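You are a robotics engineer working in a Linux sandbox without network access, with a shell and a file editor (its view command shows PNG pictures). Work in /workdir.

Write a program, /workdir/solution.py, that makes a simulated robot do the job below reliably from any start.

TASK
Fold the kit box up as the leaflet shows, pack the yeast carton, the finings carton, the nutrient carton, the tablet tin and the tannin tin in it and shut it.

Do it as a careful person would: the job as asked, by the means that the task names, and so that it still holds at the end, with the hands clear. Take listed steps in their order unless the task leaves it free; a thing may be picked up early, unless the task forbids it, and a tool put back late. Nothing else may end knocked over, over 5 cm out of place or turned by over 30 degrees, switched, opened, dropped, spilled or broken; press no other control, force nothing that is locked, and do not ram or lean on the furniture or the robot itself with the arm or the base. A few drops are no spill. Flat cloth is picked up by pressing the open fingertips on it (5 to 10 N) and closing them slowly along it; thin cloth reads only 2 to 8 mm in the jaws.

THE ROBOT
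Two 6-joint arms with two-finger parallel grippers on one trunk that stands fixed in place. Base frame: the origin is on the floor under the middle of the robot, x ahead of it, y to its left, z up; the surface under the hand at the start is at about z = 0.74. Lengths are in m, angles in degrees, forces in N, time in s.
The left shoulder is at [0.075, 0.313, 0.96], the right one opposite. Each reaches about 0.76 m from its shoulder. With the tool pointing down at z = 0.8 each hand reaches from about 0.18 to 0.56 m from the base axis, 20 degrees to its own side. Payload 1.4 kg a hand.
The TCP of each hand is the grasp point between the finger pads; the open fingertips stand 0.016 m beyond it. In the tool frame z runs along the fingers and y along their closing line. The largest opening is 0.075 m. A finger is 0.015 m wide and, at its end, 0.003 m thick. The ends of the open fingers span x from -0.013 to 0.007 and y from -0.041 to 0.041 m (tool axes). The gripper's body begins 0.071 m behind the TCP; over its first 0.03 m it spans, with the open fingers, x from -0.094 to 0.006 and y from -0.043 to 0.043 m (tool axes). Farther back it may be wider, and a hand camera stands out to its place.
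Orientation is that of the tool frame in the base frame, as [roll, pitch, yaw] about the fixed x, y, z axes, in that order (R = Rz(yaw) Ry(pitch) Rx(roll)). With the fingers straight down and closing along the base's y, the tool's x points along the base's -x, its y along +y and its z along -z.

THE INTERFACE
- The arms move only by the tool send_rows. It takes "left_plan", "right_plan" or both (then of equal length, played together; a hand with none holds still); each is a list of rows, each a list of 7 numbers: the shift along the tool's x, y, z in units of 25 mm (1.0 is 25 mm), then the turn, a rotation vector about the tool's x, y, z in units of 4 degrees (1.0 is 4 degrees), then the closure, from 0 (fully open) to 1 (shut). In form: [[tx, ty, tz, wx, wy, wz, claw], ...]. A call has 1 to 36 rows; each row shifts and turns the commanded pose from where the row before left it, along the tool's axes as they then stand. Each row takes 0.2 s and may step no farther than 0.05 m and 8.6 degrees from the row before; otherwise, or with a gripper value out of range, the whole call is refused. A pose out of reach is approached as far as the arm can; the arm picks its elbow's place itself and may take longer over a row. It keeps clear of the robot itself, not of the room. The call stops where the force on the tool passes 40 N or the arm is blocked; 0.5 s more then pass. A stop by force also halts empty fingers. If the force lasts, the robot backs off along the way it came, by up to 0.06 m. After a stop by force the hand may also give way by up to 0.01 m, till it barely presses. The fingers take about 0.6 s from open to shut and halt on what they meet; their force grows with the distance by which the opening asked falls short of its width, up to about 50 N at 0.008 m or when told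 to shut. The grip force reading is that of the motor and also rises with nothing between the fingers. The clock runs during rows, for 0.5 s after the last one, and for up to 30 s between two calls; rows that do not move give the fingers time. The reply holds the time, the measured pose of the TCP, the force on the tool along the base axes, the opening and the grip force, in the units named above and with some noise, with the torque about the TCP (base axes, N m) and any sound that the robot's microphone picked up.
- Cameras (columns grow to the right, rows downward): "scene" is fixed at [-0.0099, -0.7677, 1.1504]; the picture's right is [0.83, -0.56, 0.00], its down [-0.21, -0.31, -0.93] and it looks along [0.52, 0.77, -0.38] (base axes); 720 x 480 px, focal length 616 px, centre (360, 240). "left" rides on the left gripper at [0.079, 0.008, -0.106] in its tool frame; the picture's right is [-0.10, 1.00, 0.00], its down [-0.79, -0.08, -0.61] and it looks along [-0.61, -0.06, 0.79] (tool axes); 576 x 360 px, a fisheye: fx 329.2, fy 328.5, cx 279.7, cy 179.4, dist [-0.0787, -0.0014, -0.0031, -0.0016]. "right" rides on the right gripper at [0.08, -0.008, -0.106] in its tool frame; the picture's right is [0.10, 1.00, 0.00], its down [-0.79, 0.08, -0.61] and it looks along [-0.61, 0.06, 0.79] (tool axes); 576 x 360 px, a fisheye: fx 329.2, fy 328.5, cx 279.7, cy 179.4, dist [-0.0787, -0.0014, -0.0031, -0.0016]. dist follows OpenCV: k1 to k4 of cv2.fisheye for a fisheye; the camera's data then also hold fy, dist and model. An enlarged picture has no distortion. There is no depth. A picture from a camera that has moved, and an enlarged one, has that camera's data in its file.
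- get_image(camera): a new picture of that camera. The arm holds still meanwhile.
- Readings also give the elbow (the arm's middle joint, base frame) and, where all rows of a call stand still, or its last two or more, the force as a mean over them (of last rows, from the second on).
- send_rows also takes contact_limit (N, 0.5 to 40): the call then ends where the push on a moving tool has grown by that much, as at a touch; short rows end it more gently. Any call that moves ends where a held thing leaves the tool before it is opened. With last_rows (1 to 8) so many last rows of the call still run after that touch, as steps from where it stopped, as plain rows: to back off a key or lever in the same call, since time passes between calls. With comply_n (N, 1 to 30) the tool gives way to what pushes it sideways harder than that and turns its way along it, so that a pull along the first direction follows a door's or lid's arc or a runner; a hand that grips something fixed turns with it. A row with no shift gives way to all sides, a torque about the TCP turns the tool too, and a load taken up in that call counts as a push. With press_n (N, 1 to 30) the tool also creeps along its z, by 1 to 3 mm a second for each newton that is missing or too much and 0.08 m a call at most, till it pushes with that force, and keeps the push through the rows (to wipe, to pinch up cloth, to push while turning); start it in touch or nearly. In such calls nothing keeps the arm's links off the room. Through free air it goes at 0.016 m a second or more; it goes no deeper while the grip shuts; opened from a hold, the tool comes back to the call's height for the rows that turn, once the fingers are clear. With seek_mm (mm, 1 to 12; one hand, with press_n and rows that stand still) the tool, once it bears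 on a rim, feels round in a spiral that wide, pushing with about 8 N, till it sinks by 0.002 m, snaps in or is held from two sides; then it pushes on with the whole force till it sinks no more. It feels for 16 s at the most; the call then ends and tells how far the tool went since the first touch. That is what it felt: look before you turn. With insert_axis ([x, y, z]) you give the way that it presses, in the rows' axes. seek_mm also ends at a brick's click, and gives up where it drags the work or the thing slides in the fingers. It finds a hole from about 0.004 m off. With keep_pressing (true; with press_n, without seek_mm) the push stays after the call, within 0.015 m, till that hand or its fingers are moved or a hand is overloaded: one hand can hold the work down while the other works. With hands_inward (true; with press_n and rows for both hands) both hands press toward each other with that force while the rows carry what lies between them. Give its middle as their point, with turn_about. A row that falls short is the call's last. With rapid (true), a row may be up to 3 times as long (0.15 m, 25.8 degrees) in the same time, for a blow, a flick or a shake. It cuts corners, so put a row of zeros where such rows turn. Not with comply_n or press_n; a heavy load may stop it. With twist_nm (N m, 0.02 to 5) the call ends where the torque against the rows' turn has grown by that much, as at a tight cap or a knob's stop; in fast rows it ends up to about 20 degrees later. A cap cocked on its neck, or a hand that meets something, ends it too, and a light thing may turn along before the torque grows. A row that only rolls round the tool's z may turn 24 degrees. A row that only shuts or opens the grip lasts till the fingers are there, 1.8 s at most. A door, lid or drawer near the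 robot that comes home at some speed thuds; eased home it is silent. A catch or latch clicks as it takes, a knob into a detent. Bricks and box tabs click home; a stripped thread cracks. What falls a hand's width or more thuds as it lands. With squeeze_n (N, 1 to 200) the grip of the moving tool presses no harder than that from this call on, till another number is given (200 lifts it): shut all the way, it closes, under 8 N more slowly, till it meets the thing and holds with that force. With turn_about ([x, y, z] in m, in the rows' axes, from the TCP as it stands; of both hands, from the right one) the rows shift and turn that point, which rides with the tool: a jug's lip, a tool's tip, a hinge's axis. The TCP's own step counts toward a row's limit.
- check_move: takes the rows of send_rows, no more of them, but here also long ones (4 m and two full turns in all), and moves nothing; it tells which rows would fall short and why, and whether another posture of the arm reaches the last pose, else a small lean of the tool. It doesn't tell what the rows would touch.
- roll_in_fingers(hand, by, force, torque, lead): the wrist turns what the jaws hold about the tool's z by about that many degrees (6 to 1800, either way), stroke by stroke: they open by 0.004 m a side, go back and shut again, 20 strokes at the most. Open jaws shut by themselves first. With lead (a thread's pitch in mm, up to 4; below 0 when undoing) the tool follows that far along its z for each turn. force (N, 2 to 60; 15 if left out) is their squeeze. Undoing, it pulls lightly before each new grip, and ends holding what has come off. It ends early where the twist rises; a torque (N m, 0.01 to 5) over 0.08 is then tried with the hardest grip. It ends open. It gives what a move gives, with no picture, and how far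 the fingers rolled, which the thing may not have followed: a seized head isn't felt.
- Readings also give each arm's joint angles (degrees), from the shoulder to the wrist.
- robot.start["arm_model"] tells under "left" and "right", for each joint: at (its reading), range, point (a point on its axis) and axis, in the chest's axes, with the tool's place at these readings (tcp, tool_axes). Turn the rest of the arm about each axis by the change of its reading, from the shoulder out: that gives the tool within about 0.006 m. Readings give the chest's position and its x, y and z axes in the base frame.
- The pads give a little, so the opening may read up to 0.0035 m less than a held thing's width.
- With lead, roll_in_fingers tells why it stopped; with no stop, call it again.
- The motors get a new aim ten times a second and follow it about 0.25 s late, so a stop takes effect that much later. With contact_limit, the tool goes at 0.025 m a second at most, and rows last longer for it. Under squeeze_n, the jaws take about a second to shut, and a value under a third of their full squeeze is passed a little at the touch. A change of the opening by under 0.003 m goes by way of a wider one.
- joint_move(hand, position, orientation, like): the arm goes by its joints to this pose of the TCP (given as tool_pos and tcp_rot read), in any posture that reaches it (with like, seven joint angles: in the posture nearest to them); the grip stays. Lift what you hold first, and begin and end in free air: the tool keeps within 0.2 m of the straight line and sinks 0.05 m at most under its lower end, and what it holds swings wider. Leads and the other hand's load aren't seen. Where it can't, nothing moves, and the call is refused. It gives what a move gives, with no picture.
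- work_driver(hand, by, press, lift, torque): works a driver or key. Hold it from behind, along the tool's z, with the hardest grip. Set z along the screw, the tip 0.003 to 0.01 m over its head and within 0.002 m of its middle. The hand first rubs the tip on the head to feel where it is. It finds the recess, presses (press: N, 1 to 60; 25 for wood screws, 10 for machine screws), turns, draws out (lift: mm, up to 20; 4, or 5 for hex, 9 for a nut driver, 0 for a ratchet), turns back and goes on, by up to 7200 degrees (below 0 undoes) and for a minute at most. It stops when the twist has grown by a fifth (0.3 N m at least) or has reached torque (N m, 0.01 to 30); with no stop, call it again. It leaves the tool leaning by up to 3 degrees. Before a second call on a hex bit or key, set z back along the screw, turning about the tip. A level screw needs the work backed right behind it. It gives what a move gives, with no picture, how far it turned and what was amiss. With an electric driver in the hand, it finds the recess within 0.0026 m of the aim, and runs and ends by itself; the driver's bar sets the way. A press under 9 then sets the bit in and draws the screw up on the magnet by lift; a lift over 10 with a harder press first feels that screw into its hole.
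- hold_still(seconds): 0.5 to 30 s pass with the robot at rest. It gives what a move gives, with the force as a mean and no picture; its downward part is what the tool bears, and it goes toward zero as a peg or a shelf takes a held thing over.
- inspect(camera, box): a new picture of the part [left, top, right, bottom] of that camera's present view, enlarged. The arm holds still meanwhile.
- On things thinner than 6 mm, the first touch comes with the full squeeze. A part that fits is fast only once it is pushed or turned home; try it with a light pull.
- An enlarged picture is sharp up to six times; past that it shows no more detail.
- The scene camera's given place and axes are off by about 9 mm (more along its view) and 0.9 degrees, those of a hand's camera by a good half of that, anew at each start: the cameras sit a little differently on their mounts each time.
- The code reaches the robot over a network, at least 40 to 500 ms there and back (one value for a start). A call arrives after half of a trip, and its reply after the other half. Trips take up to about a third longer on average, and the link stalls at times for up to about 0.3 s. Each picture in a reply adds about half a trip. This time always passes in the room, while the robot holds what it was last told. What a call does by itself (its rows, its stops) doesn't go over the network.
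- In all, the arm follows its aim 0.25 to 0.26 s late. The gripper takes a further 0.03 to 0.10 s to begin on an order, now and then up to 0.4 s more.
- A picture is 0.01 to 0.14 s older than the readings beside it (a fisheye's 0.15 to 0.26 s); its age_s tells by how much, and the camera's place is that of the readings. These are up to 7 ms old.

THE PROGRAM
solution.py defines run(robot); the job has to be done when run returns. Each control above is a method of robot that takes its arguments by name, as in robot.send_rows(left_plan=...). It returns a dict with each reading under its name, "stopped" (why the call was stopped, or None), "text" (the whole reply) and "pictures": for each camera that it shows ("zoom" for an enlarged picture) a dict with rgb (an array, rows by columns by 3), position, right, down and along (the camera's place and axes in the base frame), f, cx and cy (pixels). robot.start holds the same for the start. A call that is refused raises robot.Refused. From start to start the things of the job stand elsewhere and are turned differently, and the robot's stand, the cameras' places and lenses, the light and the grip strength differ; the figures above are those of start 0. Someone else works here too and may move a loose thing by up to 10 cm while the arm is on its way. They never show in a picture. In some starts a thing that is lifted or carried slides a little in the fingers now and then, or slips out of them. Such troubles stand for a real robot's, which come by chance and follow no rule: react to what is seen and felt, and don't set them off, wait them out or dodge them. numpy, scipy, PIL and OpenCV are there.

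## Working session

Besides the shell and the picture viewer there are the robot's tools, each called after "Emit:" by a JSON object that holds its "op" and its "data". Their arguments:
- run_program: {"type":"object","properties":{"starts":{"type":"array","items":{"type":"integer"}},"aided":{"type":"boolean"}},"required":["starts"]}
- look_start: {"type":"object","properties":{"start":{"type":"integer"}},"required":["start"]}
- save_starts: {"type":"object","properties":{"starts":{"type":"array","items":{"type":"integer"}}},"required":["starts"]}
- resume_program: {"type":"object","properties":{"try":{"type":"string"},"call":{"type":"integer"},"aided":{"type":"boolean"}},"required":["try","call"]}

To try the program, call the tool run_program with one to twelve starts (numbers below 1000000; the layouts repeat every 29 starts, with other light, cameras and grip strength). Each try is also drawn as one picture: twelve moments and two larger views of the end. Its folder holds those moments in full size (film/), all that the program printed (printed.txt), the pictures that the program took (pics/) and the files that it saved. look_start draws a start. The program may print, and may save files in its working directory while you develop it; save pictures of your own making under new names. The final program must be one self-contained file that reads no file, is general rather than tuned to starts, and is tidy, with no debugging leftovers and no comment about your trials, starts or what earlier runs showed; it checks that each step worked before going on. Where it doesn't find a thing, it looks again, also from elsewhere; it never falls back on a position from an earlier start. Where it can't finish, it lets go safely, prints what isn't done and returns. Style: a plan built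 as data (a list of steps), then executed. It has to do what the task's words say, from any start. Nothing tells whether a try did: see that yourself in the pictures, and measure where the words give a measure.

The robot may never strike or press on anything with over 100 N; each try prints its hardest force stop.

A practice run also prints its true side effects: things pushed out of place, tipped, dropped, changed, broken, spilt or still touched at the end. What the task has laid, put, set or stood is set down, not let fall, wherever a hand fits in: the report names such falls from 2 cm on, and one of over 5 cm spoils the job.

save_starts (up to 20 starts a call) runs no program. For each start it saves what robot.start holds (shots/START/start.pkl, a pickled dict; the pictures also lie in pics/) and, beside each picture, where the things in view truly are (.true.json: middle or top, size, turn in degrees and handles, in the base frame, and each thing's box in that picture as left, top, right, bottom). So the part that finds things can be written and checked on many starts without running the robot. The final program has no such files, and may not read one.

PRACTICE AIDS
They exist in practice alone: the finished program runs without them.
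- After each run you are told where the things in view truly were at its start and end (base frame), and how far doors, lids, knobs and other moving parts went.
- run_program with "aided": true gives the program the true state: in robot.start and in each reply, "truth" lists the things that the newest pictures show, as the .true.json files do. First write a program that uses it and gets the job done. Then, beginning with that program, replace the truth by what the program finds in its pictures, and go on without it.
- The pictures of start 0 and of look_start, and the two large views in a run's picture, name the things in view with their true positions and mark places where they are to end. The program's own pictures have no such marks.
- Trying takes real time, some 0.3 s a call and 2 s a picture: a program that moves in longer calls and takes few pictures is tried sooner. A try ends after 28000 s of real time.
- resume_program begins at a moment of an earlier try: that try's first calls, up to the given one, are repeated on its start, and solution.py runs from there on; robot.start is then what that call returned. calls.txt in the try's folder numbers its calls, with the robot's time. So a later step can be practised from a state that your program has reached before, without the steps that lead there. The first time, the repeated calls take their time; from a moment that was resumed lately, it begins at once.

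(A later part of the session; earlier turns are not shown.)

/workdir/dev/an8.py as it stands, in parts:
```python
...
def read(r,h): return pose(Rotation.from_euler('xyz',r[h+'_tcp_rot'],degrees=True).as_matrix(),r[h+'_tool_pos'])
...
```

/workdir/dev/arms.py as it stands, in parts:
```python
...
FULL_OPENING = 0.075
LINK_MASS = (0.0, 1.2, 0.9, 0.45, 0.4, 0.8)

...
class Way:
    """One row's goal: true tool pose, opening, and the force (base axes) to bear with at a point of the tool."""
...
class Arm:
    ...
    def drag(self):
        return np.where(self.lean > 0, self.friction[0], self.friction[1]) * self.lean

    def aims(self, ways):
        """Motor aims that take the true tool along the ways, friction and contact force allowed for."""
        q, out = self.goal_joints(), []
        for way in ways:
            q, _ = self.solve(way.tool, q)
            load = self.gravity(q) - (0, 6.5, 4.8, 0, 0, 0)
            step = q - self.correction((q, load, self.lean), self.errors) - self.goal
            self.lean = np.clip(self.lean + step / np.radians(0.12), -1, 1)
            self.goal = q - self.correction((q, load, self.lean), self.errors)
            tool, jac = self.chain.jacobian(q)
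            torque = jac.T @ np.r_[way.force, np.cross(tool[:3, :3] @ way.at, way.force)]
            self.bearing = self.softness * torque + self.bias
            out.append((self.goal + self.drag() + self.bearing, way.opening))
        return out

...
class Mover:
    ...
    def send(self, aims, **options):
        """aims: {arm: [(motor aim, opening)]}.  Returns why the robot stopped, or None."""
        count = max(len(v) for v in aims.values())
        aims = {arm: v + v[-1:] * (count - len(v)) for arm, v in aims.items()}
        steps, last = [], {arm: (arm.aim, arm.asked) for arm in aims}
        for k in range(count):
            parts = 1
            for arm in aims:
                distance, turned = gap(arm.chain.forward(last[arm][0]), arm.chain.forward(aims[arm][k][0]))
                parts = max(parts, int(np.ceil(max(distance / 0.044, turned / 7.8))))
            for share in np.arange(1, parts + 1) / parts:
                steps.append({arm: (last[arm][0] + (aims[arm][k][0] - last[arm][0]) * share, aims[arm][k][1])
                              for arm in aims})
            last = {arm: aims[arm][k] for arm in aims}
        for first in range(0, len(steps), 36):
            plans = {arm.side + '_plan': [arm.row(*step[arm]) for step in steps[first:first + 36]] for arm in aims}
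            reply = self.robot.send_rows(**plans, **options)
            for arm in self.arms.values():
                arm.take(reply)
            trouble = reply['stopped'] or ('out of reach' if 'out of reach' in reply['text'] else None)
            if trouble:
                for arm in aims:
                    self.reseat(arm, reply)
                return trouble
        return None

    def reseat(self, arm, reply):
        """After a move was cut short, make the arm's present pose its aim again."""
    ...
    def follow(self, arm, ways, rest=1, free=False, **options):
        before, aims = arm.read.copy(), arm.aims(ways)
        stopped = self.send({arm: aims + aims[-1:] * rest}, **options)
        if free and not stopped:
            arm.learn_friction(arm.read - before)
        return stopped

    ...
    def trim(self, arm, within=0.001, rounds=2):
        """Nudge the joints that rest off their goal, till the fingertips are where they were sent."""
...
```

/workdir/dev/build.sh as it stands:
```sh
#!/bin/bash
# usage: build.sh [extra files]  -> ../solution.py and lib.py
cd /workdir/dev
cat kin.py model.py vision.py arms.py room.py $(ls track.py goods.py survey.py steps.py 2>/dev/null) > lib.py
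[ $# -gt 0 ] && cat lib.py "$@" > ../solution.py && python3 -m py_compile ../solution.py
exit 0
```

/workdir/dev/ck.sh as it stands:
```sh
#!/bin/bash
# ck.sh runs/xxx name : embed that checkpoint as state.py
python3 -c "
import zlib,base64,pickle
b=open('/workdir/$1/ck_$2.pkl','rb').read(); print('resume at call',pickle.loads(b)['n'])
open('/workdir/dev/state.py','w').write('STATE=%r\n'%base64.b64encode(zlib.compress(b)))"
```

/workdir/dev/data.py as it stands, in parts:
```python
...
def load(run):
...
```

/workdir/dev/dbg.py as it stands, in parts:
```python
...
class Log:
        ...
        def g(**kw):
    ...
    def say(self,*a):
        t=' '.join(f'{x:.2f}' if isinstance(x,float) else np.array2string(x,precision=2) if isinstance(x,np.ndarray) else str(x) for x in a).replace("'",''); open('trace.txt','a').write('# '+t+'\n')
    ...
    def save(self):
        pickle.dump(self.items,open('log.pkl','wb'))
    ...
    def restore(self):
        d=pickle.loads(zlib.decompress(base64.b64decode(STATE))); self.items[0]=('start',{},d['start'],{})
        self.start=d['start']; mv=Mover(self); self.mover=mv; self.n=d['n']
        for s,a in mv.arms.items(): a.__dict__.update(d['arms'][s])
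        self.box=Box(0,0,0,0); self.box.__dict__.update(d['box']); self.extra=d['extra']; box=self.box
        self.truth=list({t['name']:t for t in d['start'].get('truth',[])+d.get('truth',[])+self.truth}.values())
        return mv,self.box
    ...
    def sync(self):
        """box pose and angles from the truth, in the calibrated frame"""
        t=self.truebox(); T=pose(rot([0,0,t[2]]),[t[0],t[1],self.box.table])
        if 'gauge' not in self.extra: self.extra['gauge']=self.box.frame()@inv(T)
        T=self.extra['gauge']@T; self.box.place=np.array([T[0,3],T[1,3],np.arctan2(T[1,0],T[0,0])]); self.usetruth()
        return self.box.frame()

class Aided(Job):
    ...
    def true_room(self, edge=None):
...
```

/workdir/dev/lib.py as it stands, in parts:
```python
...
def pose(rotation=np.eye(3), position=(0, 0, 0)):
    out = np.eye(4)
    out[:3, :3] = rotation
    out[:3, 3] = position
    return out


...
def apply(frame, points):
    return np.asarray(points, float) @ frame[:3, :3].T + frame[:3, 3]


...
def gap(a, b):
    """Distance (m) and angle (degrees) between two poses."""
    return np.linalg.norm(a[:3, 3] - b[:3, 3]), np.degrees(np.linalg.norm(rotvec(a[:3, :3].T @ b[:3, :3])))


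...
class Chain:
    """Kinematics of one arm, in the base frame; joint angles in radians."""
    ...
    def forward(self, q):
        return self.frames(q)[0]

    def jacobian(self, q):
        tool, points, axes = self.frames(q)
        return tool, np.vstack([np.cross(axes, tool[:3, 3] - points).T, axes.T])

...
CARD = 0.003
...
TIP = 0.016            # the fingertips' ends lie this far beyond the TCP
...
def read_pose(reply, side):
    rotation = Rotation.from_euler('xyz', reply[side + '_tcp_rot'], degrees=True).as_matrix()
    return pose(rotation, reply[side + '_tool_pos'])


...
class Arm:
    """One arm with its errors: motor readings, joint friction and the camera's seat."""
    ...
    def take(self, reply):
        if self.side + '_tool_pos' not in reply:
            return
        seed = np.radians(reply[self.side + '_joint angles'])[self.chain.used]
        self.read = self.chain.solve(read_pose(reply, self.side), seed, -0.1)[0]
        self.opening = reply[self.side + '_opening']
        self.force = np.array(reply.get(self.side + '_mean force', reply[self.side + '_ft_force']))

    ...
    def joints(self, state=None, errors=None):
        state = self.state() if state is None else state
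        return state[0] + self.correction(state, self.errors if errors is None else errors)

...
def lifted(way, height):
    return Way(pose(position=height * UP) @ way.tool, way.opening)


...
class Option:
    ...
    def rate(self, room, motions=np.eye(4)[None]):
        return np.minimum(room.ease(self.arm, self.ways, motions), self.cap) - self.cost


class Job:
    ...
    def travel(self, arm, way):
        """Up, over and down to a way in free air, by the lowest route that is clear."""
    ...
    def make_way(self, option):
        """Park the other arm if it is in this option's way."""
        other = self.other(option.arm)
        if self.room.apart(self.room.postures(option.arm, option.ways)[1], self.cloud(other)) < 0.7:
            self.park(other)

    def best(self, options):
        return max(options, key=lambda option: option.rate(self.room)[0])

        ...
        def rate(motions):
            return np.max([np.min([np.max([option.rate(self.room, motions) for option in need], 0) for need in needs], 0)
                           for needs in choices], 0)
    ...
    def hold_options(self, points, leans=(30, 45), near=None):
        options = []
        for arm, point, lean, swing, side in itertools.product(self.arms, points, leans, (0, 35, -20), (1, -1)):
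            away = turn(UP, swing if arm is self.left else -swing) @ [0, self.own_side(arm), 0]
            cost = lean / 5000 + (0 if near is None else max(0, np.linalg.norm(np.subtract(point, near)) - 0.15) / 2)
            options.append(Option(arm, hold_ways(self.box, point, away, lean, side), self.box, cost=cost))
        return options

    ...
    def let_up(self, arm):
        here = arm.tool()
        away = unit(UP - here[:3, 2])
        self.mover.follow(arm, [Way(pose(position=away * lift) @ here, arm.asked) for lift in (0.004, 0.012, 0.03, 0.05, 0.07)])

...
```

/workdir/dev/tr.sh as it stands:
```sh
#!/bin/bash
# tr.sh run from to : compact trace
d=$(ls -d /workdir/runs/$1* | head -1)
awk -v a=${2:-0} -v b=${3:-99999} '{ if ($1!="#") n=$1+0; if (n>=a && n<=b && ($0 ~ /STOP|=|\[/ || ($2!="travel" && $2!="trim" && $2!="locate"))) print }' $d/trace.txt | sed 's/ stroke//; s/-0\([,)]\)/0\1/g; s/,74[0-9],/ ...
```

```bash
cd /workdir/dev; ./tr.sh 040 156 290 135
```

```text
157 travel R(87,2,84) m(2,1,-1) z(0,0) F(0,0,-2) o75.1 g0 box=367,-116,-165,0 side+=57 side-=54
161 R(-121,-2,9) m(-1,-2,1) z(2,0) F(4,0,0) o48.4 g0
164 R(-116,2,-2) m(3,2,-4) z(3,0) F(-1,-2,14) o48.3 g0
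165 R(-116,2,-2) m(0,2,-8) z(4,0) F(-2,-1,10) o48.4 g0
166 squeeze R(-104,2,-2) m(10,1,-7) z(6,-1) F(-2,-1,12) o20.3 g2 side-=71
167 R(-99,1,8) m(4,1,-7) z(-48,0) F(3,0,14) o16.7 g0 box=365,-116,-165,0 side-=122
168 squeeze R(-95,1,5) m(-2,0,-6) z(-50,0) F(-2,0,9) o4.8 g0 side-=136 be-=-4 fe-=-4
169 R(-101,2,1) m(-7,-4,-4) z(5,0) F(3,1,6) o4.1 g0 box=368,-110,-165,0 side-=83 be-=-1 fe-=-1
170 R(-109,4,50) m(0,0,-3) z(1,0) F(-3,0,-1) o28.9 g0 box=364,-113,-165,0 side-=74
# {box: (364, -113, 742, -165.0, 0), side+: 57.5, back ear+: -0.4, side-: 74.4, wing-: 1.3, back ear-: -1.3, front ear-: -1.3}
# arrange [0.07] [0.13] [  20. -120.    0.] -10.00
175 take_wall R(-106,0,22) m(1,0,-1) z(14,-30) F(-1,0,1) o30.0 g0
178 squeeze R(-107,1,22) m(1,0,-1) z(14,-30) F(-1,0,-1) o2.3 g14
179 slide R(-107,0,25) m(0,0,-1) z(14,-30) F(4,-1,0) o2.6 g20 box=383,-231,-176,1
180 leave_wal R(-109,0,24) m(-1,0,1) z(14,-30) F(0,-1,1) o30.5 g0 box=383,-231,-176,0
181 leave_wal R(-120,23,64) m(-1,-2,0) z(13,-30) F(2,0,0) o30.5 g0
# side+ right 49 [0.13] [101.5   0.    0. ] [-0. -1. -0.]
187 R(116,0,7) m(-2,0,-1) z(-3,0) F(-1,0,2) o51.3 g0
190 R(116,1,2) m(-3,1,1) z(-3,0) F(-1,1,17) o45.7 g0
191 R(124,7,4) m(14,9,-8) z(0,3) F(-1,0,-1) o45.8 g0 box=378,-232,-175,0
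192 squeeze R(108,7,4) m(4,10,-6) z(-2,3) F(3,1,12) o15.1 g0 box=374,-233,-175,0 side+=70
193 R(103,7,11) m(-10,7,-7) z(46,2) F(4,0,6) o15.6 g2 box=382,-231,-176,0 side+=116
194 squeeze R(100,7,8) m(-18,4,-7) z(45,2) F(4,0,8) o5.2 g10 box=401,-229,-177,0 side+=128 STOP row 7 (right hand): the held thing left
195 squeeze R(100,7,7) m(-19,4,-9) z(45,2) F(-3,3,10) o5.2 g10
196 squeeze R(99,7,6) m(-21,3,-8) z(44,2) F(5,2,9) o2.7 g31 box=405,-228,-177,0 side+=131 side-=73
197 R(101,7,7) m(24,5,-4) z(-1,1) F(0,0,6) o2.5 g29 box=382,-230,-177,0 side+=89
198 R(106,5,60) m(-3,2,2) z(0,1) F(-1,0,-2) o26.4 g0 box=386,-230,-177,0 side+=76
# {box: (386, -230, 742, -177.0, 0), side+: 76.5, front ear+: -1.2, back ear+: -1.0, front: 0.4, side-: 72.5, wing-: 1.3, back ear-: -1
# front ear+ right 0.15 (-1, (0, 90), np.float64(20.0)) [   0. -165.    5.]
202 hold_down L(1,-167,1) m(0,0,-3) z(1,44) F(3,-5,20) o0.1 g0 box=387,-232,-177,0
207 turn_ear R(109,-118,17) m(-2,-2,1) z(-3,-20) F(0,0,1) o34.4 g0
208 turn_ear R(74,-106,20) m(-8,-2,4) z(-4,-20) F(2,-1,1) o34.4 g0 side+=84 fe+=31
209 turn_ear R(82,-39,13) m(13,0,-3) z(0,-20) F(-2,-1,-1) o34.4 g1 side+=74 fe+=147
210 turn_ear R(86,-91,71) m(-1,-3,0) z(-3,-20) F(1,0,-1) o34.4 g0 side+=72 fe+=78
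211 let_up L(1,-199,58) m(-2,-7,-8) z(0,44) F(-1,2,0) o0.1 g0
# {box: (387, -231, 742, -178.0, 0), side+: 71.8, front ear+: 77.6, back ear+: -1.0, side-: 72.4, wing-: 1.3, back ear-: -1.2, front ea
# front ear- right 0.15 (1, (0, 90), np.float64(0.0)) [  -0. -165.    5.]
217 hold_down L(0,-164,7) m(-3,4,2) z(-25,36) F(2,-3,19) o0.1 g0 box=389,-233,-178,0 STOP row 10 (left hand): the arm was blocked
220 turn_ear R(-121,-135,26) m(-8,-8,10) z(2,-1) F(0,0,0) o34.4 g0
221 turn_ear R(-68,-113,9) m(5,-3,-7) z(4,0) F(-3,-2,-1) o34.4 g0 box=386,-234,-177,0 side-=82 fe-=28
222 turn_ear R(-79,-90,16) m(-13,2,0) z(1,2) F(2,0,0) o34.4 g0 box=369,-286,176,0 side-=72 fe-=57
223 turn_ear R(-94,-123,70) m(-5,3,-1) z(3,1) F(0,1,-2) o34.4 g0 box=370,-273,180,0 side-=70 fe-=38
224 let_up L(7,-223,73) m(4,2,3) z(-26,35) F(-2,0,-2) o0.1 g0
# front ear- right 0.15 (1, (0, 90), np.float64(20.0)) [  -0. -165.    5.]
229 hold_down L(10,-174,-2) m(10,-9,-7) z(-15,22) F(3,-3,24) o0.1 g0
230 hold_down L(8,-170,1) m(8,-5,-4) z(-16,23) F(3,-3,19) o0.1 g0
233 turn_ear R(-93,-131,23) m(-7,-6,7) z(2,-22) F(0,0,1) o34.4 g0 side-=74 fe-=28
234 turn_ear R(-59,-102,17) m(4,-5,1) z(4,-21) F(0,-1,-1) o34.4 g0 fe-=60
235 turn_ear R(-66,-45,19) m(-9,-3,3) z(1,-20) F(3,-1,1) o34.4 g0 side-=66 fe-=138
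236 turn_ear R(-76,-98,67) m(5,-4,-4) z(4,-20) F(0,1,-1) o34.4 g0 side-=67 fe-=73
237 let_up L(19,-182,71) m(1,2,2) z(-16,23) F(-1,2,-1) o0.1 g0
# {box: (370, -272, 742, 180.0, 0), side+: 71.8, front ear+: 77.3, back ear+: -0.9, side-: 67.3, wing-: 1.3, back ear-: -0.9, front ear
# back ear- right 0.15 (1, (0, 90), np.float64(0.0)) [ -0. -50.   5.]
242 hold_down L(0,-55,2) m(0,-5,-3) z(-16,24) F(1,-2,21) o0.1 g0 STOP row 10 (left hand): the arm was blocked
243 hold_down L(1,-59,-4) m(1,-9,-8) z(-17,22) F(-1,1,11) o0.1 g0
246 turn_ear R(-152,130,28) m(-35,3,12) z(-2,1) F(-3,-1,3) o34.1 g0 side-=52 be-=-4
247 turn_ear R(-91,122,30) m(-18,12,14) z(0,3) F(0,3,3) o34.1 g0 side-=90 be-=50
248 turn_ear R(-74,22,21) m(-16,-9,5) z(1,-2) F(3,1,1) o34.3 g0 side-=65 be-=157
249 turn_ear R(-84,81,66) m(-2,-2,-5) z(3,0) F(1,0,-1) o34.3 g0 side-=62 be-=88
250 let_up L(11,-71,66) m(-2,1,3) z(-19,21) F(-1,2,0) o0.1 g0
# {box: (369, -272, 741, 179.0, 0), side+: 71.8, front ear+: 77.2, back ear+: -0.9, side-: 62.5, wing-: 1.1, back ear-: 87.6, front ear
# back ear+ right 0.14 (-1, (0, 90), np.float64(20.0)) [ -0. -50.   5.]
254 hold_down L(1,-53,2) m(1,-3,-2) z(-16,24) F(1,-2,20) o0.1 g0 STOP row 10 (left hand): the arm was blocked
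259 turn_ear R(111,87,6) m(-3,-23,-10) z(-4,-23) F(4,0,4) o34.0 g0
260 turn_ear R(90,75,9) m(-7,-18,-7) z(-6,-22) F(2,0,2) o34.5 g1 box=383,-267,-174,0 side+=79 be+=17
261 turn_ear R(103,59,7) m(-9,11,-9) z(-7,-15) F(1,8,3) o35.1 g4 box=402,-233,-168,0 side+=57 be+=68
262 turn_ear R(127,84,58) m(-2,-8,-13) z(-9,-20) F(-1,0,0) o34.5 g0 box=398,-233,-168,0 side+=61 be+=34
263 let_up L(18,-37,73) m(-8,1,4) z(-13,27) F(-2,2,0) o0.1 g0
# back ear+ right 0.15 (-1, (0, 90), np.float64(20.0)) [ -0. -50.   5.]
268 hold_down L(-2,-56,3) m(-1,-5,-2) z(-17,23) F(1,-2,21) o0.1 g0 STOP row 10 (left hand): the arm was blocked
269 travel R(94,95,54) m(-23,-13,-12) z(-6,-21) F(0,1,1) o34.5 g0 side+=63
271 turn_ear R(68,98,11) m(-22,-11,-5) z(-6,-21) F(4,-1,5) o34.4 g1 side+=66 be+=37
272 turn_ear R(44,70,11) m(-22,-12,-5) z(-6,-21) F(1,3,3) o34.4 g0 box=400,-233,-167,0 side+=68 be+=78
273 turn_ear R(43,19,11) m(-26,-13,-5) z(-6,-21) F(-2,3,2) o34.6 g1 be+=45
274 turn_ear R(72,70,62) m(-18,-9,-9) z(-6,-21) F(-1,1,-1) o34.6 g0
275 let_up L(7,-69,75) m(-2,1,5) z(-17,24) F(-1,2,0) o0.1 g0
# back ear+ right 0.15 (-1, (0, 90), np.float64(20.0)) [ -0. -50.   5.]
281 hold_down L(1,-53,3) m(1,-3,-2) z(-16,24) F(1,-2,20) o0.1 g0 STOP row 10 (left hand): the arm was blocked
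282 travel R(70,84,52) m(-28,-20,-13) z(-6,-22) F(0,1,1) o34.6 g0 be+=69
284 turn_ear R(38,75,11) m(-29,-18,-5) z(-6,-22) F(5,0,6) o34.2 g0 side+=77 be+=76
285 turn_ear R(35,52,10) m(-27,-14,-6) z(-5,-22) F(0,6,7) o34.6 g0 box=400,-231,-167,0 be+=46
286 turn_ear R(30,19,11) m(-37,-15,-5) z(-7,-22) F(-2,6,6) o34.6 g2
287 turn_ear R(63,61,51) m(-17,-20,-20) z(-4,-23) F(0,0,-1) o34.2 g0
288 let_up L(9,-62,75) m(-1,5,5) z(-16,25) F(-1,2,0) o0.1 g0
# {box: (400, -230, 741, -167.0, 0), side+: 76.1, front ear+: 76.8, back ear+: 45.5, side-: 62.6, wing-: 1.1, back ear-: 86.9, front ea
```

View /workdir/runs/040_start12/film.png

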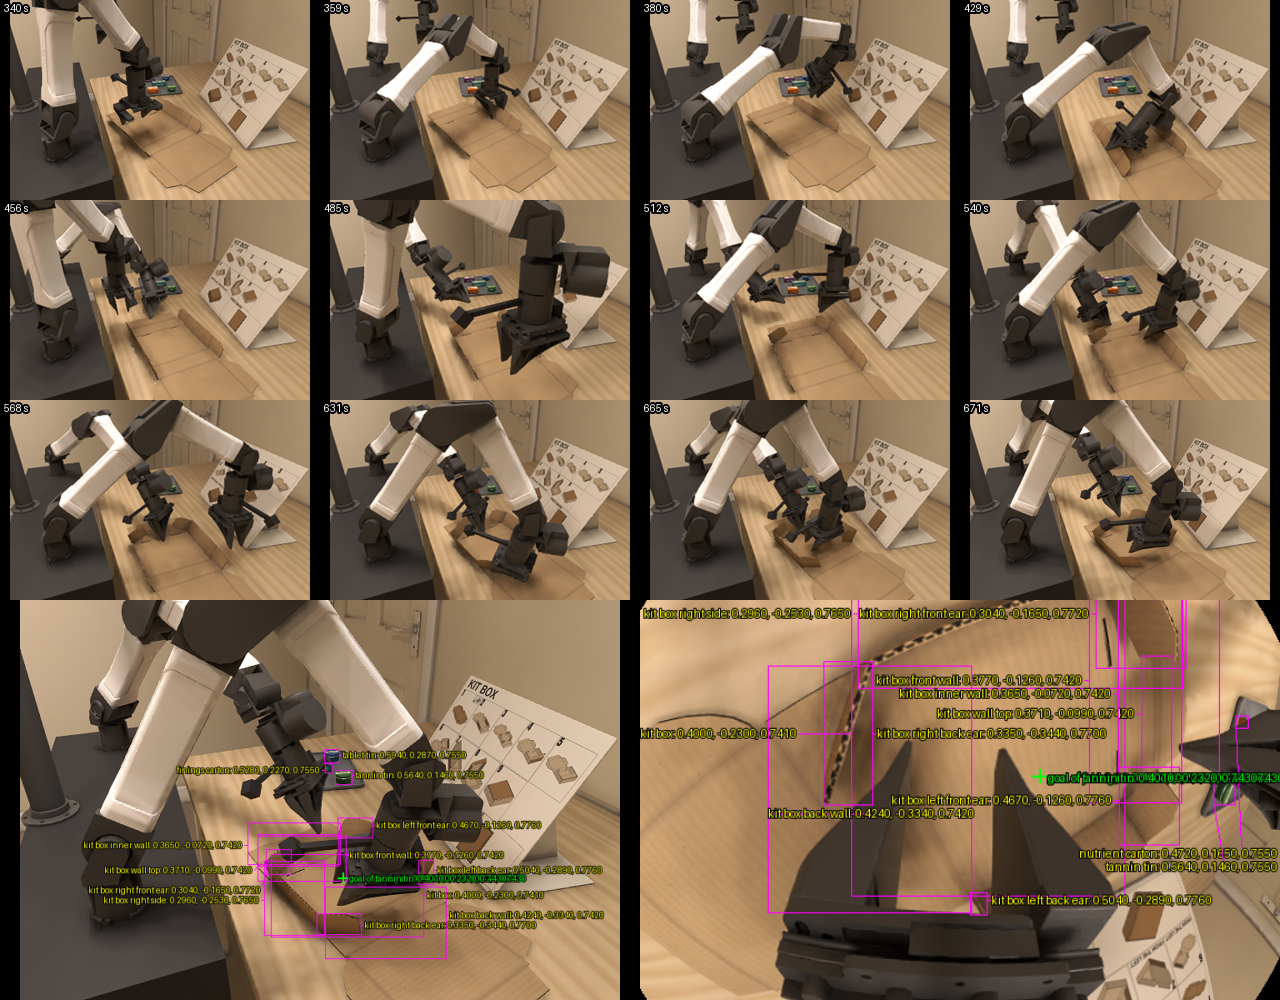

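```bash
cd /workdir/dev; cat > an17.py <<'E'
import pickle,glob,numpy as np
from lib import *
np.set_printoptions(precision=1,suppress=True,linewidth=200)
rows=[]
for run in ('033','035','036','037','039','040'):
  for d in glob.glob(f'/workdir/runs/{run}*'):
    try: items=pickle.load(open(d+'/log.pkl','rb'))
    except Exception as e: continue
    st=items[0][2]; ch={s:Chain(st['arm_model'][s],pose(np.array(st['chest axes']).T,st['chest position'])) for s in('left','right')}
    for k,(n,kw,r,note) in enumerate(items):
        if n!='send_rows': continue
        for s in ('left','right'):
            if s+'_plan' in kw:
                A=ch[s].forward(note['arms'][s]['aim']); R=read_pose(r,s); g=gap(A,R)
                rows.append((run,k,s,g[0]*1000,g[1],(r['stopped'] or '')[:200],np.degrees(note['arms'][s]['aim']-np.radians(r[s+'_joint angles'])[ch[s].used])))
print('not stopped, largest'); 
for x in sorted([r for r in rows if not r[5]],key=lambda r:-r[3])[:12]: print(x[0],x[1],x[2],round(x[3]),round(x[4],1),x[6])
for x in sorted([r for r in rows if not r[5]],key=lambda r:-r[4])[:5]: print(x[0],x[1],x[2],round(x[3]),round(x[4],1),x[6])
print('stopped')
for x in rows:
    if x[5] and 'left the tool' not in x[5]: print(x[0],x[1],x[2],round(x[3]),round(x[4],1),x[6],x[5][:60])
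print([x[5] for x in rows if x[5]][-1])
items=pickle.load(open(glob.glob('/workdir/runs/040*')[0]+'/log.pkl','rb'))
for it in items:
    if it[2].get('stopped') and 'blocked' in it[2]['stopped']: print(it[2]['text'][:900]); break
E
python3 an17.py
```

```text
not stopped, largest
039 183 right 161 35.7 [ 0.9 10.2  2.3 16.9 21.9 -4.4]
040 73 left 128 20.9 [ 0.   7.   4.   9.2 -5.1  2.3]
036 70 right 118 18.4 [ 0.3  8.2  3.1  5.6  8.  -1.4]
036 85 right 116 17.8 [ 0.1  8.   3.3  5.7  6.3 -1.6]
039 196 right 115 23.9 [-0.3  7.2  5.  -9.9 23.9 -1.7]
039 51 right 114 24.1 [  0.3   3.1  -1.5 -25.3   2.6   4.1]
036 55 right 113 17.2 [-0.3  8.   2.9  4.9  6.9 -1.5]
033 178 right 110 15.4 [-0.2  8.9  2.4  3.7 -3.4  0.4]
039 121 left 109 17.6 [ 0.7  5.2  3.9  8.4  3.2 -0.1]
033 221 right 109 20.0 [-0.   6.1  3.4  9.3  7.1 -1.7]
037 52 left 109 15.8 [-0.5  7.3  2.9  3.5  7.9 -0.8]
037 94 right 108 19.6 [ -0.4   5.7  -1.6 -22.1   7.1   3.7]
039 183 right 161 35.7 [ 0.9 10.2  2.3 16.9 21.9 -4.4]
039 51 right 114 24.1 [  0.3   3.1  -1.5 -25.3   2.6   4.1]
039 196 right 115 23.9 [-0.3  7.2  5.  -9.9 23.9 -1.7]
039 182 right 99 21.2 [ 1.   7.2  0.7 10.  13.2 -3. ]
040 73 left 128 20.9 [ 0.   7.   4.   9.2 -5.1  2.3]
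stopped
039 9 right 158 30.7 [ 1.3  5.8  4.3 21.1 -7.   5.8] stopped in row 8 (right hand): the arm was blocked (hand on 
039 10 right 135 27.0 [ 1.1  3.3  4.2 19.8 -6.7  5.1] stopped in row 10 (right hand): the arm was blocked (hand on
039 11 right 132 26.1 [ 0.8  3.9  4.2 18.2 -6.7  4.6] stopped in row 10 (right hand): the arm was blocked (hand on
039 12 right 172 33.4 [ 0.4  7.7  4.3 21.3 -9.1  5.1] stopped in row 11 (right hand): the arm was blocked (hand on
039 13 right 153 31.2 [-0.4  4.5  4.2 22.2 -9.   4.4] stopped in row 11 (right hand): the arm was blocked (hand on
039 14 right 169 32.7 [ 0.8  7.6  4.1 21.3 -8.   5.5] stopped in row 11 (right hand): the arm was blocked (hand on
039 48 right 81 8.4 [ -1.6  24.4 -27.2  10.9   0.3   0.8] stopped in row 4 (right hand): the force on the tool passed 
039 173 left 22 2.1 [ 3.9  1.  -1.5 -2.2  3.7  3.3] stopped in row 4 (left hand): the force on the tool passed i
040 61 left 152 28.3 [ 0.6  5.5  3.2 19.3 -3.2  3.3] stopped in row 10 (left hand): the arm was blocked; the comm
040 86 left 161 24.3 [-0.4  8.   5.2 10.8  3.4 -1.6] stopped in row 10 (left hand): the arm was blocked (hand on 
040 98 left 164 24.9 [-0.3  8.6  4.3 11.5  3.5 -2.6] stopped in row 10 (left hand): the arm was blocked (hand on 
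040 112 left 162 25.1 [-0.3  8.7  4.1 12.   2.1 -1.5] stopped in row 10 (left hand): the arm was blocked (hand on 
040 125 left 160 24.8 [-0.3  8.6  3.9 12.   1.4 -1.5] stopped in row 10 (left hand): the arm was blocked (hand on 
stopped in row 10 (left hand): the arm was blocked (hand on something outside); the commanded pose is now the measured one
clock: 490.8
left_tool_pos: [0.3747, -0.0613, 0.7504]
left_tcp_rot: [134.9, 0.1, 38.5]
left_ft_force: [-0.4, 1.1, 3.8]
left_mean force: [-2.33, 2.72, 19.41]
left_torque: [-0.04, 0.03, -0.02]
left_opening: 0.0001
left_finger_force: 0.0
left_joint angles: [55.1, 44.2, 0.0, 124.9, -34.1, 92.5, -87.4]
left_elbow: [0.1782, 0.1315, 1.1495]
right_tool_pos: [0.293, -0.528, 0.9402]
right_tcp_rot: [-178.2, 0.9, -179.0]
right_ft_force: [-0.9, 0.1, 0.1]
right_mean force: [-1.09, 1.25, -0.63]
right_torque: [0.03, -0.04, 0.02]
right_opening: 0.0344
right_finger_force: 0.0
right_joint angles: [-39.0, 17.6, 0.0, 93.0, 67.4, 90.8, -40.1]
right_elbow: [0.1388, -0.3628, 1.2121]
left joints allow a turn about the tool's z of: [30.0, -210.0]
chest position: [-0.0002, 0.0001, 0.9599]
chest axes: [[1.0, 0.0, 0.0001], [0.0, 1.0, 0.0], [-0.0001, 0.0, 1.0]]
stops so far: 1
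stopped in row 10 (left hand): the arm w
```

```bash
cd /workdir/dev; python3 - <<'E'
s=open('arms.py').read()
s=s.replace("""                for arm in aims:
                    self.reseat(arm, reply)""","""                for arm in self.arms.values() if 'now the measured one' in trouble else aims:
                    self.reseat(arm, reply)""")
s=s.replace("""            self.bearing = self.softness * torque + self.bias
""","""            self.bearing = self.softness * torque + self.bias
            self.bearing *= min(1.0, MOST_LEAD / (np.linalg.norm(jac[:3] @ (self.bearing + self.drag())) + 1e-9))
""")
s=s.replace("LINK_MASS =","MOST_LEAD = 0.115      # an aim farther than this from the hand counts as a blocked arm\nLINK_MASS =")
open('arms.py','w').write(s)
E
cat > exp24.py <<'E'
def run(robot):
    robot=Log(robot); mv,box=robot.restore(); job=Aided(robot,mv,box); job.true_room(.19); robot.sync()
    R,L=job.right,job.left
    for arm,pt,lean,side in ((R,(0.12,0.0),0,1),(R,(0.0,0.0),0,1),(R,(-0.12,0.0),0,1),(R,(0,0.04),40,1),(L,(0,-0.05),0,1),(L,(0,-0.05),40,1)):
        opts=[o for o in job.hold_options([pt],(lean,)) if o.arm is arm]; hold=job.best(opts)
        robot.say('press',arm.side,pt,lean,hold.rate(job.room))
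        job.make_way(hold)
        at=lambda lift,press=0: Way(lifted(hold.ways[-1],lift).tool,0.0,[0,0,-press])
        job.travel(arm,at(0.012)); mv.trim(arm)
        robot.note['tag']=(arm.side,pt,lean)
        for lift in (0.006,0.003,0.0,-0.003): mv.follow(arm,[at(lift)],rest=3)
        for F in (3,6,10,14,18,22,14,6,0): mv.follow(arm,[at(-0.003,F)]*2,rest=3)
        robot.note.pop('tag')
        job.let_up(arm)
    robot.save()
E
./ck.sh runs/027_start12 cal; cp state.py state_cal12.py; ./build.sh dbg.py state.py exp24.py; python3 mock.py runs/027_start12 60 | tail -2
```

```text
resume at call 60
mock calls 109
```

Emit:
{"op": "resume_program", "data": {"try": "027_start12", "call": 60, "aided": true}}

```text
start 12: the program ran to its end; ended at 332 s after 109 calls; force stops 0; side effects: none; picture: runs/041_start12/film.png
truly, at the start (base frame, m): kit box middle [0.392, -0.08, 0.741], turned 173.0 degrees; yeast carton middle [0.502, 0.306, 0.754], turned -12.0 degrees; kit box inside top [0.392, -0.082, 0.743], turned 173.0 degrees; finings carton middle [0.528, 0.227, 0.755], turned -12.0 degrees; nutrient carton middle [0.472, 0.165, 0.755], turned -12.0 degrees; tablet tin middle [0.594, 0.287, 0.755], turned -12.0 degrees; tannin tin middle [0.564, 0.146, 0.755], turned -12.0 degrees; kit box right side middle [0.267, -0.064, 0.741], turned to 0.0 degrees (shut 90.0, open 0.0); kit box right front ear middle [0.281, 0.042, 0.741], turned to -0.0 degrees (shut 90.0, open 0.0); kit box right back ear middle [0.254, -0.169, 0.741], turned to 0.0 degrees (shut 90.0, open 0.0); kit box front wall middle [0.406, 0.025, 0.741], turned to -0.0 degrees (shut 90.0, open 0.0); kit box wall top middle [0.409, 0.053, 0.741], turned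 to -0.0 degrees (shut 90.0, open 0.0); kit box inner wall middle [0.413, 0.08, 0.741], turned to -0.0 degrees (shut 90.0, open 0.0); kit box back wall middle [0.379, -0.186, 0.741], turned to -0.0 degrees (shut 90.0, open 0.0); kit box right lid wing middle [0.251, -0.274, 0.741], turned to 0.0 degrees (shut 90.0, open 0.0); kit box left side middle [0.518, -0.096, 0.741], turned to 0.0 degrees (shut 90.0, open 0.0)
truly, at the end (base frame, m): kit box middle [0.393, -0.078, 0.741], turned 173.0 degrees; yeast carton middle [0.502, 0.306, 0.754], turned -12.0 degrees; kit box inside top [0.392, -0.079, 0.743], turned 173.0 degrees; finings carton middle [0.528, 0.227, 0.755], turned -12.0 degrees; nutrient carton middle [0.472, 0.165, 0.755], turned -12.0 degrees; tablet tin middle [0.594, 0.287, 0.755], turned -12.0 degrees; tannin tin middle [0.564, 0.146, 0.755], turned -12.0 degrees; kit box front wall middle [0.406, 0.028, 0.742], turned to 0.1 degrees (shut 90.0, open 0.0); kit box wall top middle [0.409, 0.055, 0.742], turned to 0.0 degrees (shut 90.0, open 0.0); kit box inner wall middle [0.413, 0.083, 0.742], turned to 0.0 degrees (shut 90.0, open 0.0); kit box left front ear middle [0.531, 0.013, 0.742], turned to 0.0 degrees (shut 90.0, open 0.0); kit box right front ear middle [0.281, 0.045, 0.742], turned to 0.1 degrees (shut 90.0, open 0.0); kit box left side middle [0.518, -0.093, 0.742], turned to 0.1 degrees (shut 90.0, open 0.0); kit box right side middle [0.267, -0.062, 0.742], turned to 0.1 degrees (shut 90.0, open 0.0); kit box back wall middle [0.379, -0.183, 0.741], turned to 0.0 degrees (shut 90.0, open 0.0); kit box left back ear middle [0.504, -0.198, 0.742], turned to 0.1 degrees (shut 90.0, open 0.0)
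truly, parts that move: kit box right side turns from 90 (shut) to 0 (open) degrees: 0 at the start, -0.1 to 0.1 on the way, 0.1 at the end; kit box right front ear turns from 90 (shut) to 0 (open) degrees: -0 at the start, -0 to 0.1 on the way, 0.1 at the end; kit box right back ear turns from 90 (shut) to 0 (open) degrees: 0 at the start, 0 to 0.1 on the way, 0.1 at the end; kit box front wall turns from 90 (shut) to 0 (open) degrees: -0 at the start, -0 to 0.1 on the way, 0.1 at the end; kit box wall top turns from 90 (shut) to 0 (open) degrees: -0 at the start, -0 to -0 on the way, 0 at the end; kit box inner wall turns from 90 (shut) to 0 (open) degrees: -0 at the start, -0 to -0 on the way, 0 at the end; kit box back wall turns from 90 (shut) to 0 (open) degrees: -0 at the start, -0 to 0.1 on the way, 0 at the end; kit box right lid wing turns from 90 (shut) to 0 (open) degrees: 0 at the start, 0 to 0 on the way, 0 at the end
```

```bash
cd /workdir/dev; cat > an18.py <<'E'
import pickle,glob,numpy as np
from lib import *
np.set_printoptions(precision=1,suppress=True,linewidth=200)
items=pickle.load(open(glob.glob('/workdir/runs/041*')[0]+'/log.pkl','rb'))
st=items[0][2]; arms={s:Arm(s,st) for s in('left','right')}
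last=None; X=[];Y=[]
for k,(n,kw,r,note) in enumerate(items):
    if 'tag' not in note: continue
    s=note['tag'][0]; a=arms[s]; a.__dict__.update({q:note['arms'][s][q] for q in('aim','goal','lean','errors')}); a.take(r)
    if note['tag']!=last: print(note['tag'], 'sag',np.degrees(a.errors[6:12]).round(3).tolist()); last=note['tag']; cmd=iter(['+6','+3','0','-3',3,6,10,14,18,22,14,6,0])
    tool,J=a.chain.jacobian(a.joints()); tip=apply(tool,[0,0,TIP]); d=a.aim-a.read
    tau=-a.chain.jacobian(a.read)[1].T@np.r_[a.force,r[s+'_torque']]
    X.append(d);Y.append(tau)
    Jt=J[:3]+np.cross(J[3:].T,tip-tool[:3,3]).T
    print(next(cmd),'tip',(tip-[0,0,note['box'][1]+CARD])*1000,'F',a.force,'d',np.degrees(d),'flex/10N %.1f'%(Jt[2]@(a.errors[6:12]*Jt[2])*1e4))
X=np.array(X);Y=np.array(Y); print((X*Y).sum(0)/(X*X).sum(0))
E
python3 an18.py
```

```text
('right', (0.12, 0.0), 0) sag [-0.0, 0.096, 0.038, 0.282, 0.194, 0.0]
+6 tip [259.1 -63.2   7.6] F [0.3 0.2 0.7] d [ 0.2  1.3  0.4 -1.   1.  -0.7] flex/10N 1.6
+3 tip [259.6 -62.8   4.7] F [ 0.1 -0.2  1.3] d [ 0.2  1.4  0.5 -0.8  1.1 -0.7] flex/10N 1.6
0 tip [259.8 -63.1   2.6] F [0.4 0.  2.8] d [ 0.2  1.5  0.6 -1.1  1.1 -0.6] flex/10N 1.6
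-3 tip [259.5 -62.9   2.3] F [ 0.5 -0.9  7.4] d [ 0.2  1.9  0.7 -1.7  1.1 -0.6] flex/10N 1.6
3 tip [259.5 -62.8   1.8] F [ 0.7 -0.9 10.4] d [ 0.1  2.5  1.  -1.7  1.7 -0.7] flex/10N 1.6
6 tip [259.4 -63.2   1.6] F [ 0.  -1.  12.8] d [ 0.1  3.1  1.4 -1.8  2.4 -0.6] flex/10N 1.6
10 tip [258.9 -63.3   1.4] F [-0.1 -0.8 15.4] d [ 0.1  3.8  1.8 -2.   3.4 -0.7] flex/10N 1.6
14 tip [259.  -63.4   1.4] F [-0.2 -0.8 17.1] d [ 0.1  4.7  2.3 -2.1  4.4 -0.7] flex/10N 1.6
18 tip [258.4 -62.    2.2] F [ 0.3 -0.8  6.4] d [ 0.1  0.3  0.  -0.   0.2 -0. ] flex/10N 1.6
22 tip [258.4 -63.7   0.4] F [-1.8 -0.9 22.2] d [-0.3  5.2  1.7 -2.1  4.6  0.7] flex/10N 1.6
14 tip [257.8 -64.   -0.1] F [-1.7 -1.3 26.5] d [-0.3  5.9  2.2 -2.3  5.7  0.6] flex/10N 1.6
6 tip [258.5 -63.5   0.5] F [-1.6 -1.2 20.2] d [-0.2  4.4  1.3 -2.   3.8  0.7] flex/10N 1.6
0 tip [259.  -63.3   1.7] F [-1.6 -1.4 12.7] d [-0.2  3.   0.3 -1.7  1.8  0.6] flex/10N 1.6Traceback (most recent call last):
  File "/workdir/dev/an18.py", line 15, in <module>
    print(next(cmd),'tip',(tip-[0,0,note['box'][1]+CARD])*1000,'F',a.force,'d',np.degrees(d),'flex/10N %.1f'%(Jt[2]@(a.errors[6:12]*Jt[2])*1e4))
          ~~~~^^^^^
StopIteration
```

```bash
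cd /workdir/dev; sed -i "s/print(next(cmd),/print(next(cmd) if n=='send_rows' else n,[l for l in r['text'].split(chr(10)) if 'reach' in l],/; s/,'d',np.degrees(d)//; s/,'flex\/10N %.1f'%(Jt\[2\]@(a.errors\[6:12\]\*Jt\[2\])\*1e4))/,'%.1f'%(Jt[2]@(a.errors[6:12]*Jt[2])*1e4))/" an18.py; python3 an18.py | sed 's/\[\] //; s/  */ /g' | cut -c1-260 | awk 'NR==10 || NR>15'
```

```text
joint_move tip [258.4 -62. 2.2] F [ 0.3 -0.8 6.4] 1.6
('right', (0.0, 0.0), 0) sag [-0.0, 0.096, 0.038, 0.282, 0.194, 0.0]
+6 tip [379.6 -78.6 5.9] F [ 0.4 -0.3 0.9] 2.5
+3 tip [379.6 -78.2 3.9] F [ 0. -0.2 1.1] 2.5
0 tip [379.8 -78.1 0.9] F [ 0.2 -0.1 1. ] 2.5
-3 tip [379.7 -78.1 0.5] F [ 1.3 -0.7 4.4] 2.5
3 tip [379.6 -78.2 -0.1] F [ 0.5 -1.5 8. ] 2.5
6 tip [379.5 -78.4 -0.4] F [ 1. -0.6 10.6] 2.5
10 tip [379.5 -78.7 -1.4] F [ 0.9 -0.4 14.6] 2.5
14 tip [379.3 -79. -1.9] F [ 0.1 -1.3 17.9] 2.5
18 tip [379. -79. -2.5] F [ 0.2 -1.6 21.9] 2.5
22 tip [378.8 -79.1 -2.9] F [ 1.1 -0.7 25.1] 2.5
14 tip [379.4 -79.1 -1.6] F [-0.7 -1.5 20.3] 2.5
6 tip [379.5 -78.7 -0.6] F [-0.2 -0.9 13.7] 2.5
0 tip [379.6 -78.2 0.4] F [-0.1 -1. 7.6] 2.5
('right', (-0.12, 0.0), 0) sag [-0.0, 0.096, 0.038, 0.282, 0.194, 0.0]
+6 tip [499.8 -91.1 7.4] F [-0.1 -0.2 1. ] 4.1
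+3 tip [500.8 -90.8 6.2] F [ 0.2 -0.1 1.1] 4.1
0 tip [500.1 -91.7 2.6] F [0. 0.3 0.8] 4.1
-3 tip [500.7 -91.3 1.2] F [0.2 0.2 1. ] 4.1
3 tip [498.9 -91.7 -2.2] F [-0.3 0.3 6.4] 4.0
6 tip [498.5 -91.5 -2.9] F [-1.2 -0.1 9. ] 4.0
10 tip [498.3 -91.5 -3.6] F [-0.4 0.8 12.5] 4.0
14 tip [497.5 -91.3 -4.6] F [-0.1 0.8 16.8] 4.0
18 tip [495.4 -92. -6.7] F [ 0.9 1.1 21.7] 4.0
22 tip [494.9 -92.1 -7.6] F [-0. 1.6 24.6] 4.0
14 tip [497.4 -91.4 -4.7] F [-0.8 1. 19.2] 4.0
6 tip [498.7 -91.8 -3. ] F [-1.7 1.4 12.4] 4.0
0 tip [499.5 -92.1 -1.7] F [-2.2 -0.1 6.4] 4.1
('right', (0, 0.04), 40) sag [-0.0, 0.096, 0.038, 0.282, 0.194, 0.0]
+6 tip [ 375.6 -118.6 6.6] F [-1.4 -0.1 0.8] 2.4
+3 tip [ 376.9 -118.5 5.1] F [-1.2 -0.2 1.2] 2.4
0 tip [ 376.4 -118.1 2.3] F [-1.3 -0.6 1.4] 2.4
-3 tip [ 376.4 -116.7 1.8] F [-1.7 -1.6 3.8] 2.4
3 tip [ 376.4 -116.7 1.1] F [-2.6 -2.3 6.7] 2.4
6 tip [ 376.5 -117.2 -0. ] F [-2.8 -3. 9.6] 2.4
10 tip [ 376.3 -117.9 -0.6] F [-2.9 -3. 13.9] 2.4
14 tip [ 376.2 -118.1 -1.3] F [-1.8 -1.9 15.3] 2.4
18 tip [ 375.7 -118.2 -2.2] F [-1.8 -2.8 20.2] 2.4
22 tip [ 375.6 -118.6 -3.2] F [-3.2 -3.4 25.7] 2.4
14 tip [ 376.1 -117.8 -1.8] F [-3.3 -4.7 19.9] 2.4
6 tip [ 376.6 -117.2 -0. ] F [-2.8 -3.6 11.1] 2.4
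0 tip [ 376.9 -115.7 1.7] F [-1.8 -2.1 4.5] 2.4
('left', (0, -0.05), 0) sag [-0.0, 0.231, 0.06, 0.295, 0.861, -0.0]
+6 tip [381.7 -23.9 4.4] F [-0.5 0.5 0.4] 8.3
+3 tip [383. -25.6 4. ] F [-0.6 0.5 0.5] 8.3
0 tip [384.1 -26.2 3.2] F [-0.5 0.1 1. ] 8.4
-3 tip [383.2 -26. -0. ] F [-0.7 0.5 0.6] 8.4
3 tip [384.8 -26.8 -1.5] F [ 0.8 -0.5 5.3] 8.4
6 tip [384.9 -26.4 -1.9] F [-0.3 0.3 8.8] 8.4
10 tip [384.4 -26.2 -2.8] F [-1.2 1.3 12.3] 8.4
14 tip [384.1 -26.2 -3.2] F [ 0.8 -0.3 16.7] 8.4
18 tip [384.1 -25.7 -3.7] F [-2.2 1.6 20.9] 8.4
22 tip [383.9 -25.5 -4.2] F [-0.4 0.4 24.8] 8.3
14 tip [384.8 -25.6 -3.1] F [ 1. -1.5 19.8] 8.4
6 tip [385.7 -25.3 -2. ] F [ 0.6 -1.2 12.3] 8.4
0 tip [385.5 -26.1 -1. ] F [ 0.3 -0.4 5.9] 8.4
('left', (0, -0.05), 40) sag [-0.0, 0.231, 0.06, 0.295, 0.861, -0.0]
+6 tip [385.8 -26.7 9.4] F [ 0.2 -0.2 0.8] 9.9
+3 tip [384.3 -25.9 4.9] F [-0.6 0.1 1.1] 9.9
0 tip [384.1 -25.8 1.9] F [-0.7 0.1 1.3] 9.9
-3 tip [387.6 -27.9 1.9] F [ 0.1 -0.3 1.1] 10.0
3 tip [387.7 -27.7 1.2] F [ 0.2 -0.3 4. ] 10.0
6 tip [387.9 -27.1 -0.1] F [ 0.3 -0.7 6.3] 10.0
10 tip [387.9 -26.5 -1.2] F [ 0.5 -0.6 10.2] 10.0
14 tip [387.5 -26.1 -2.2] F [ 0.5 0.2 14.6] 9.9
18 tip [387.5 -25.3 -2.9] F [ 0.2 -0.5 18.5] 9.9
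22 tip [387. -25.4 -3.4] F [ 0. 0.4 22. ] 9.9
14 tip [386.9 -26.7 -2. ] F [ 0.7 0.5 15.6] 10.0
6 tip [386.7 -28.1 -0.1] F [0.9 0.8 8.8] 10.0
0 tip [386.8 -29.5 1.6] F [0.8 1.1 3.9] 10.1
[35.3 70.5 72.4 11.2 10.9 9.7]
```

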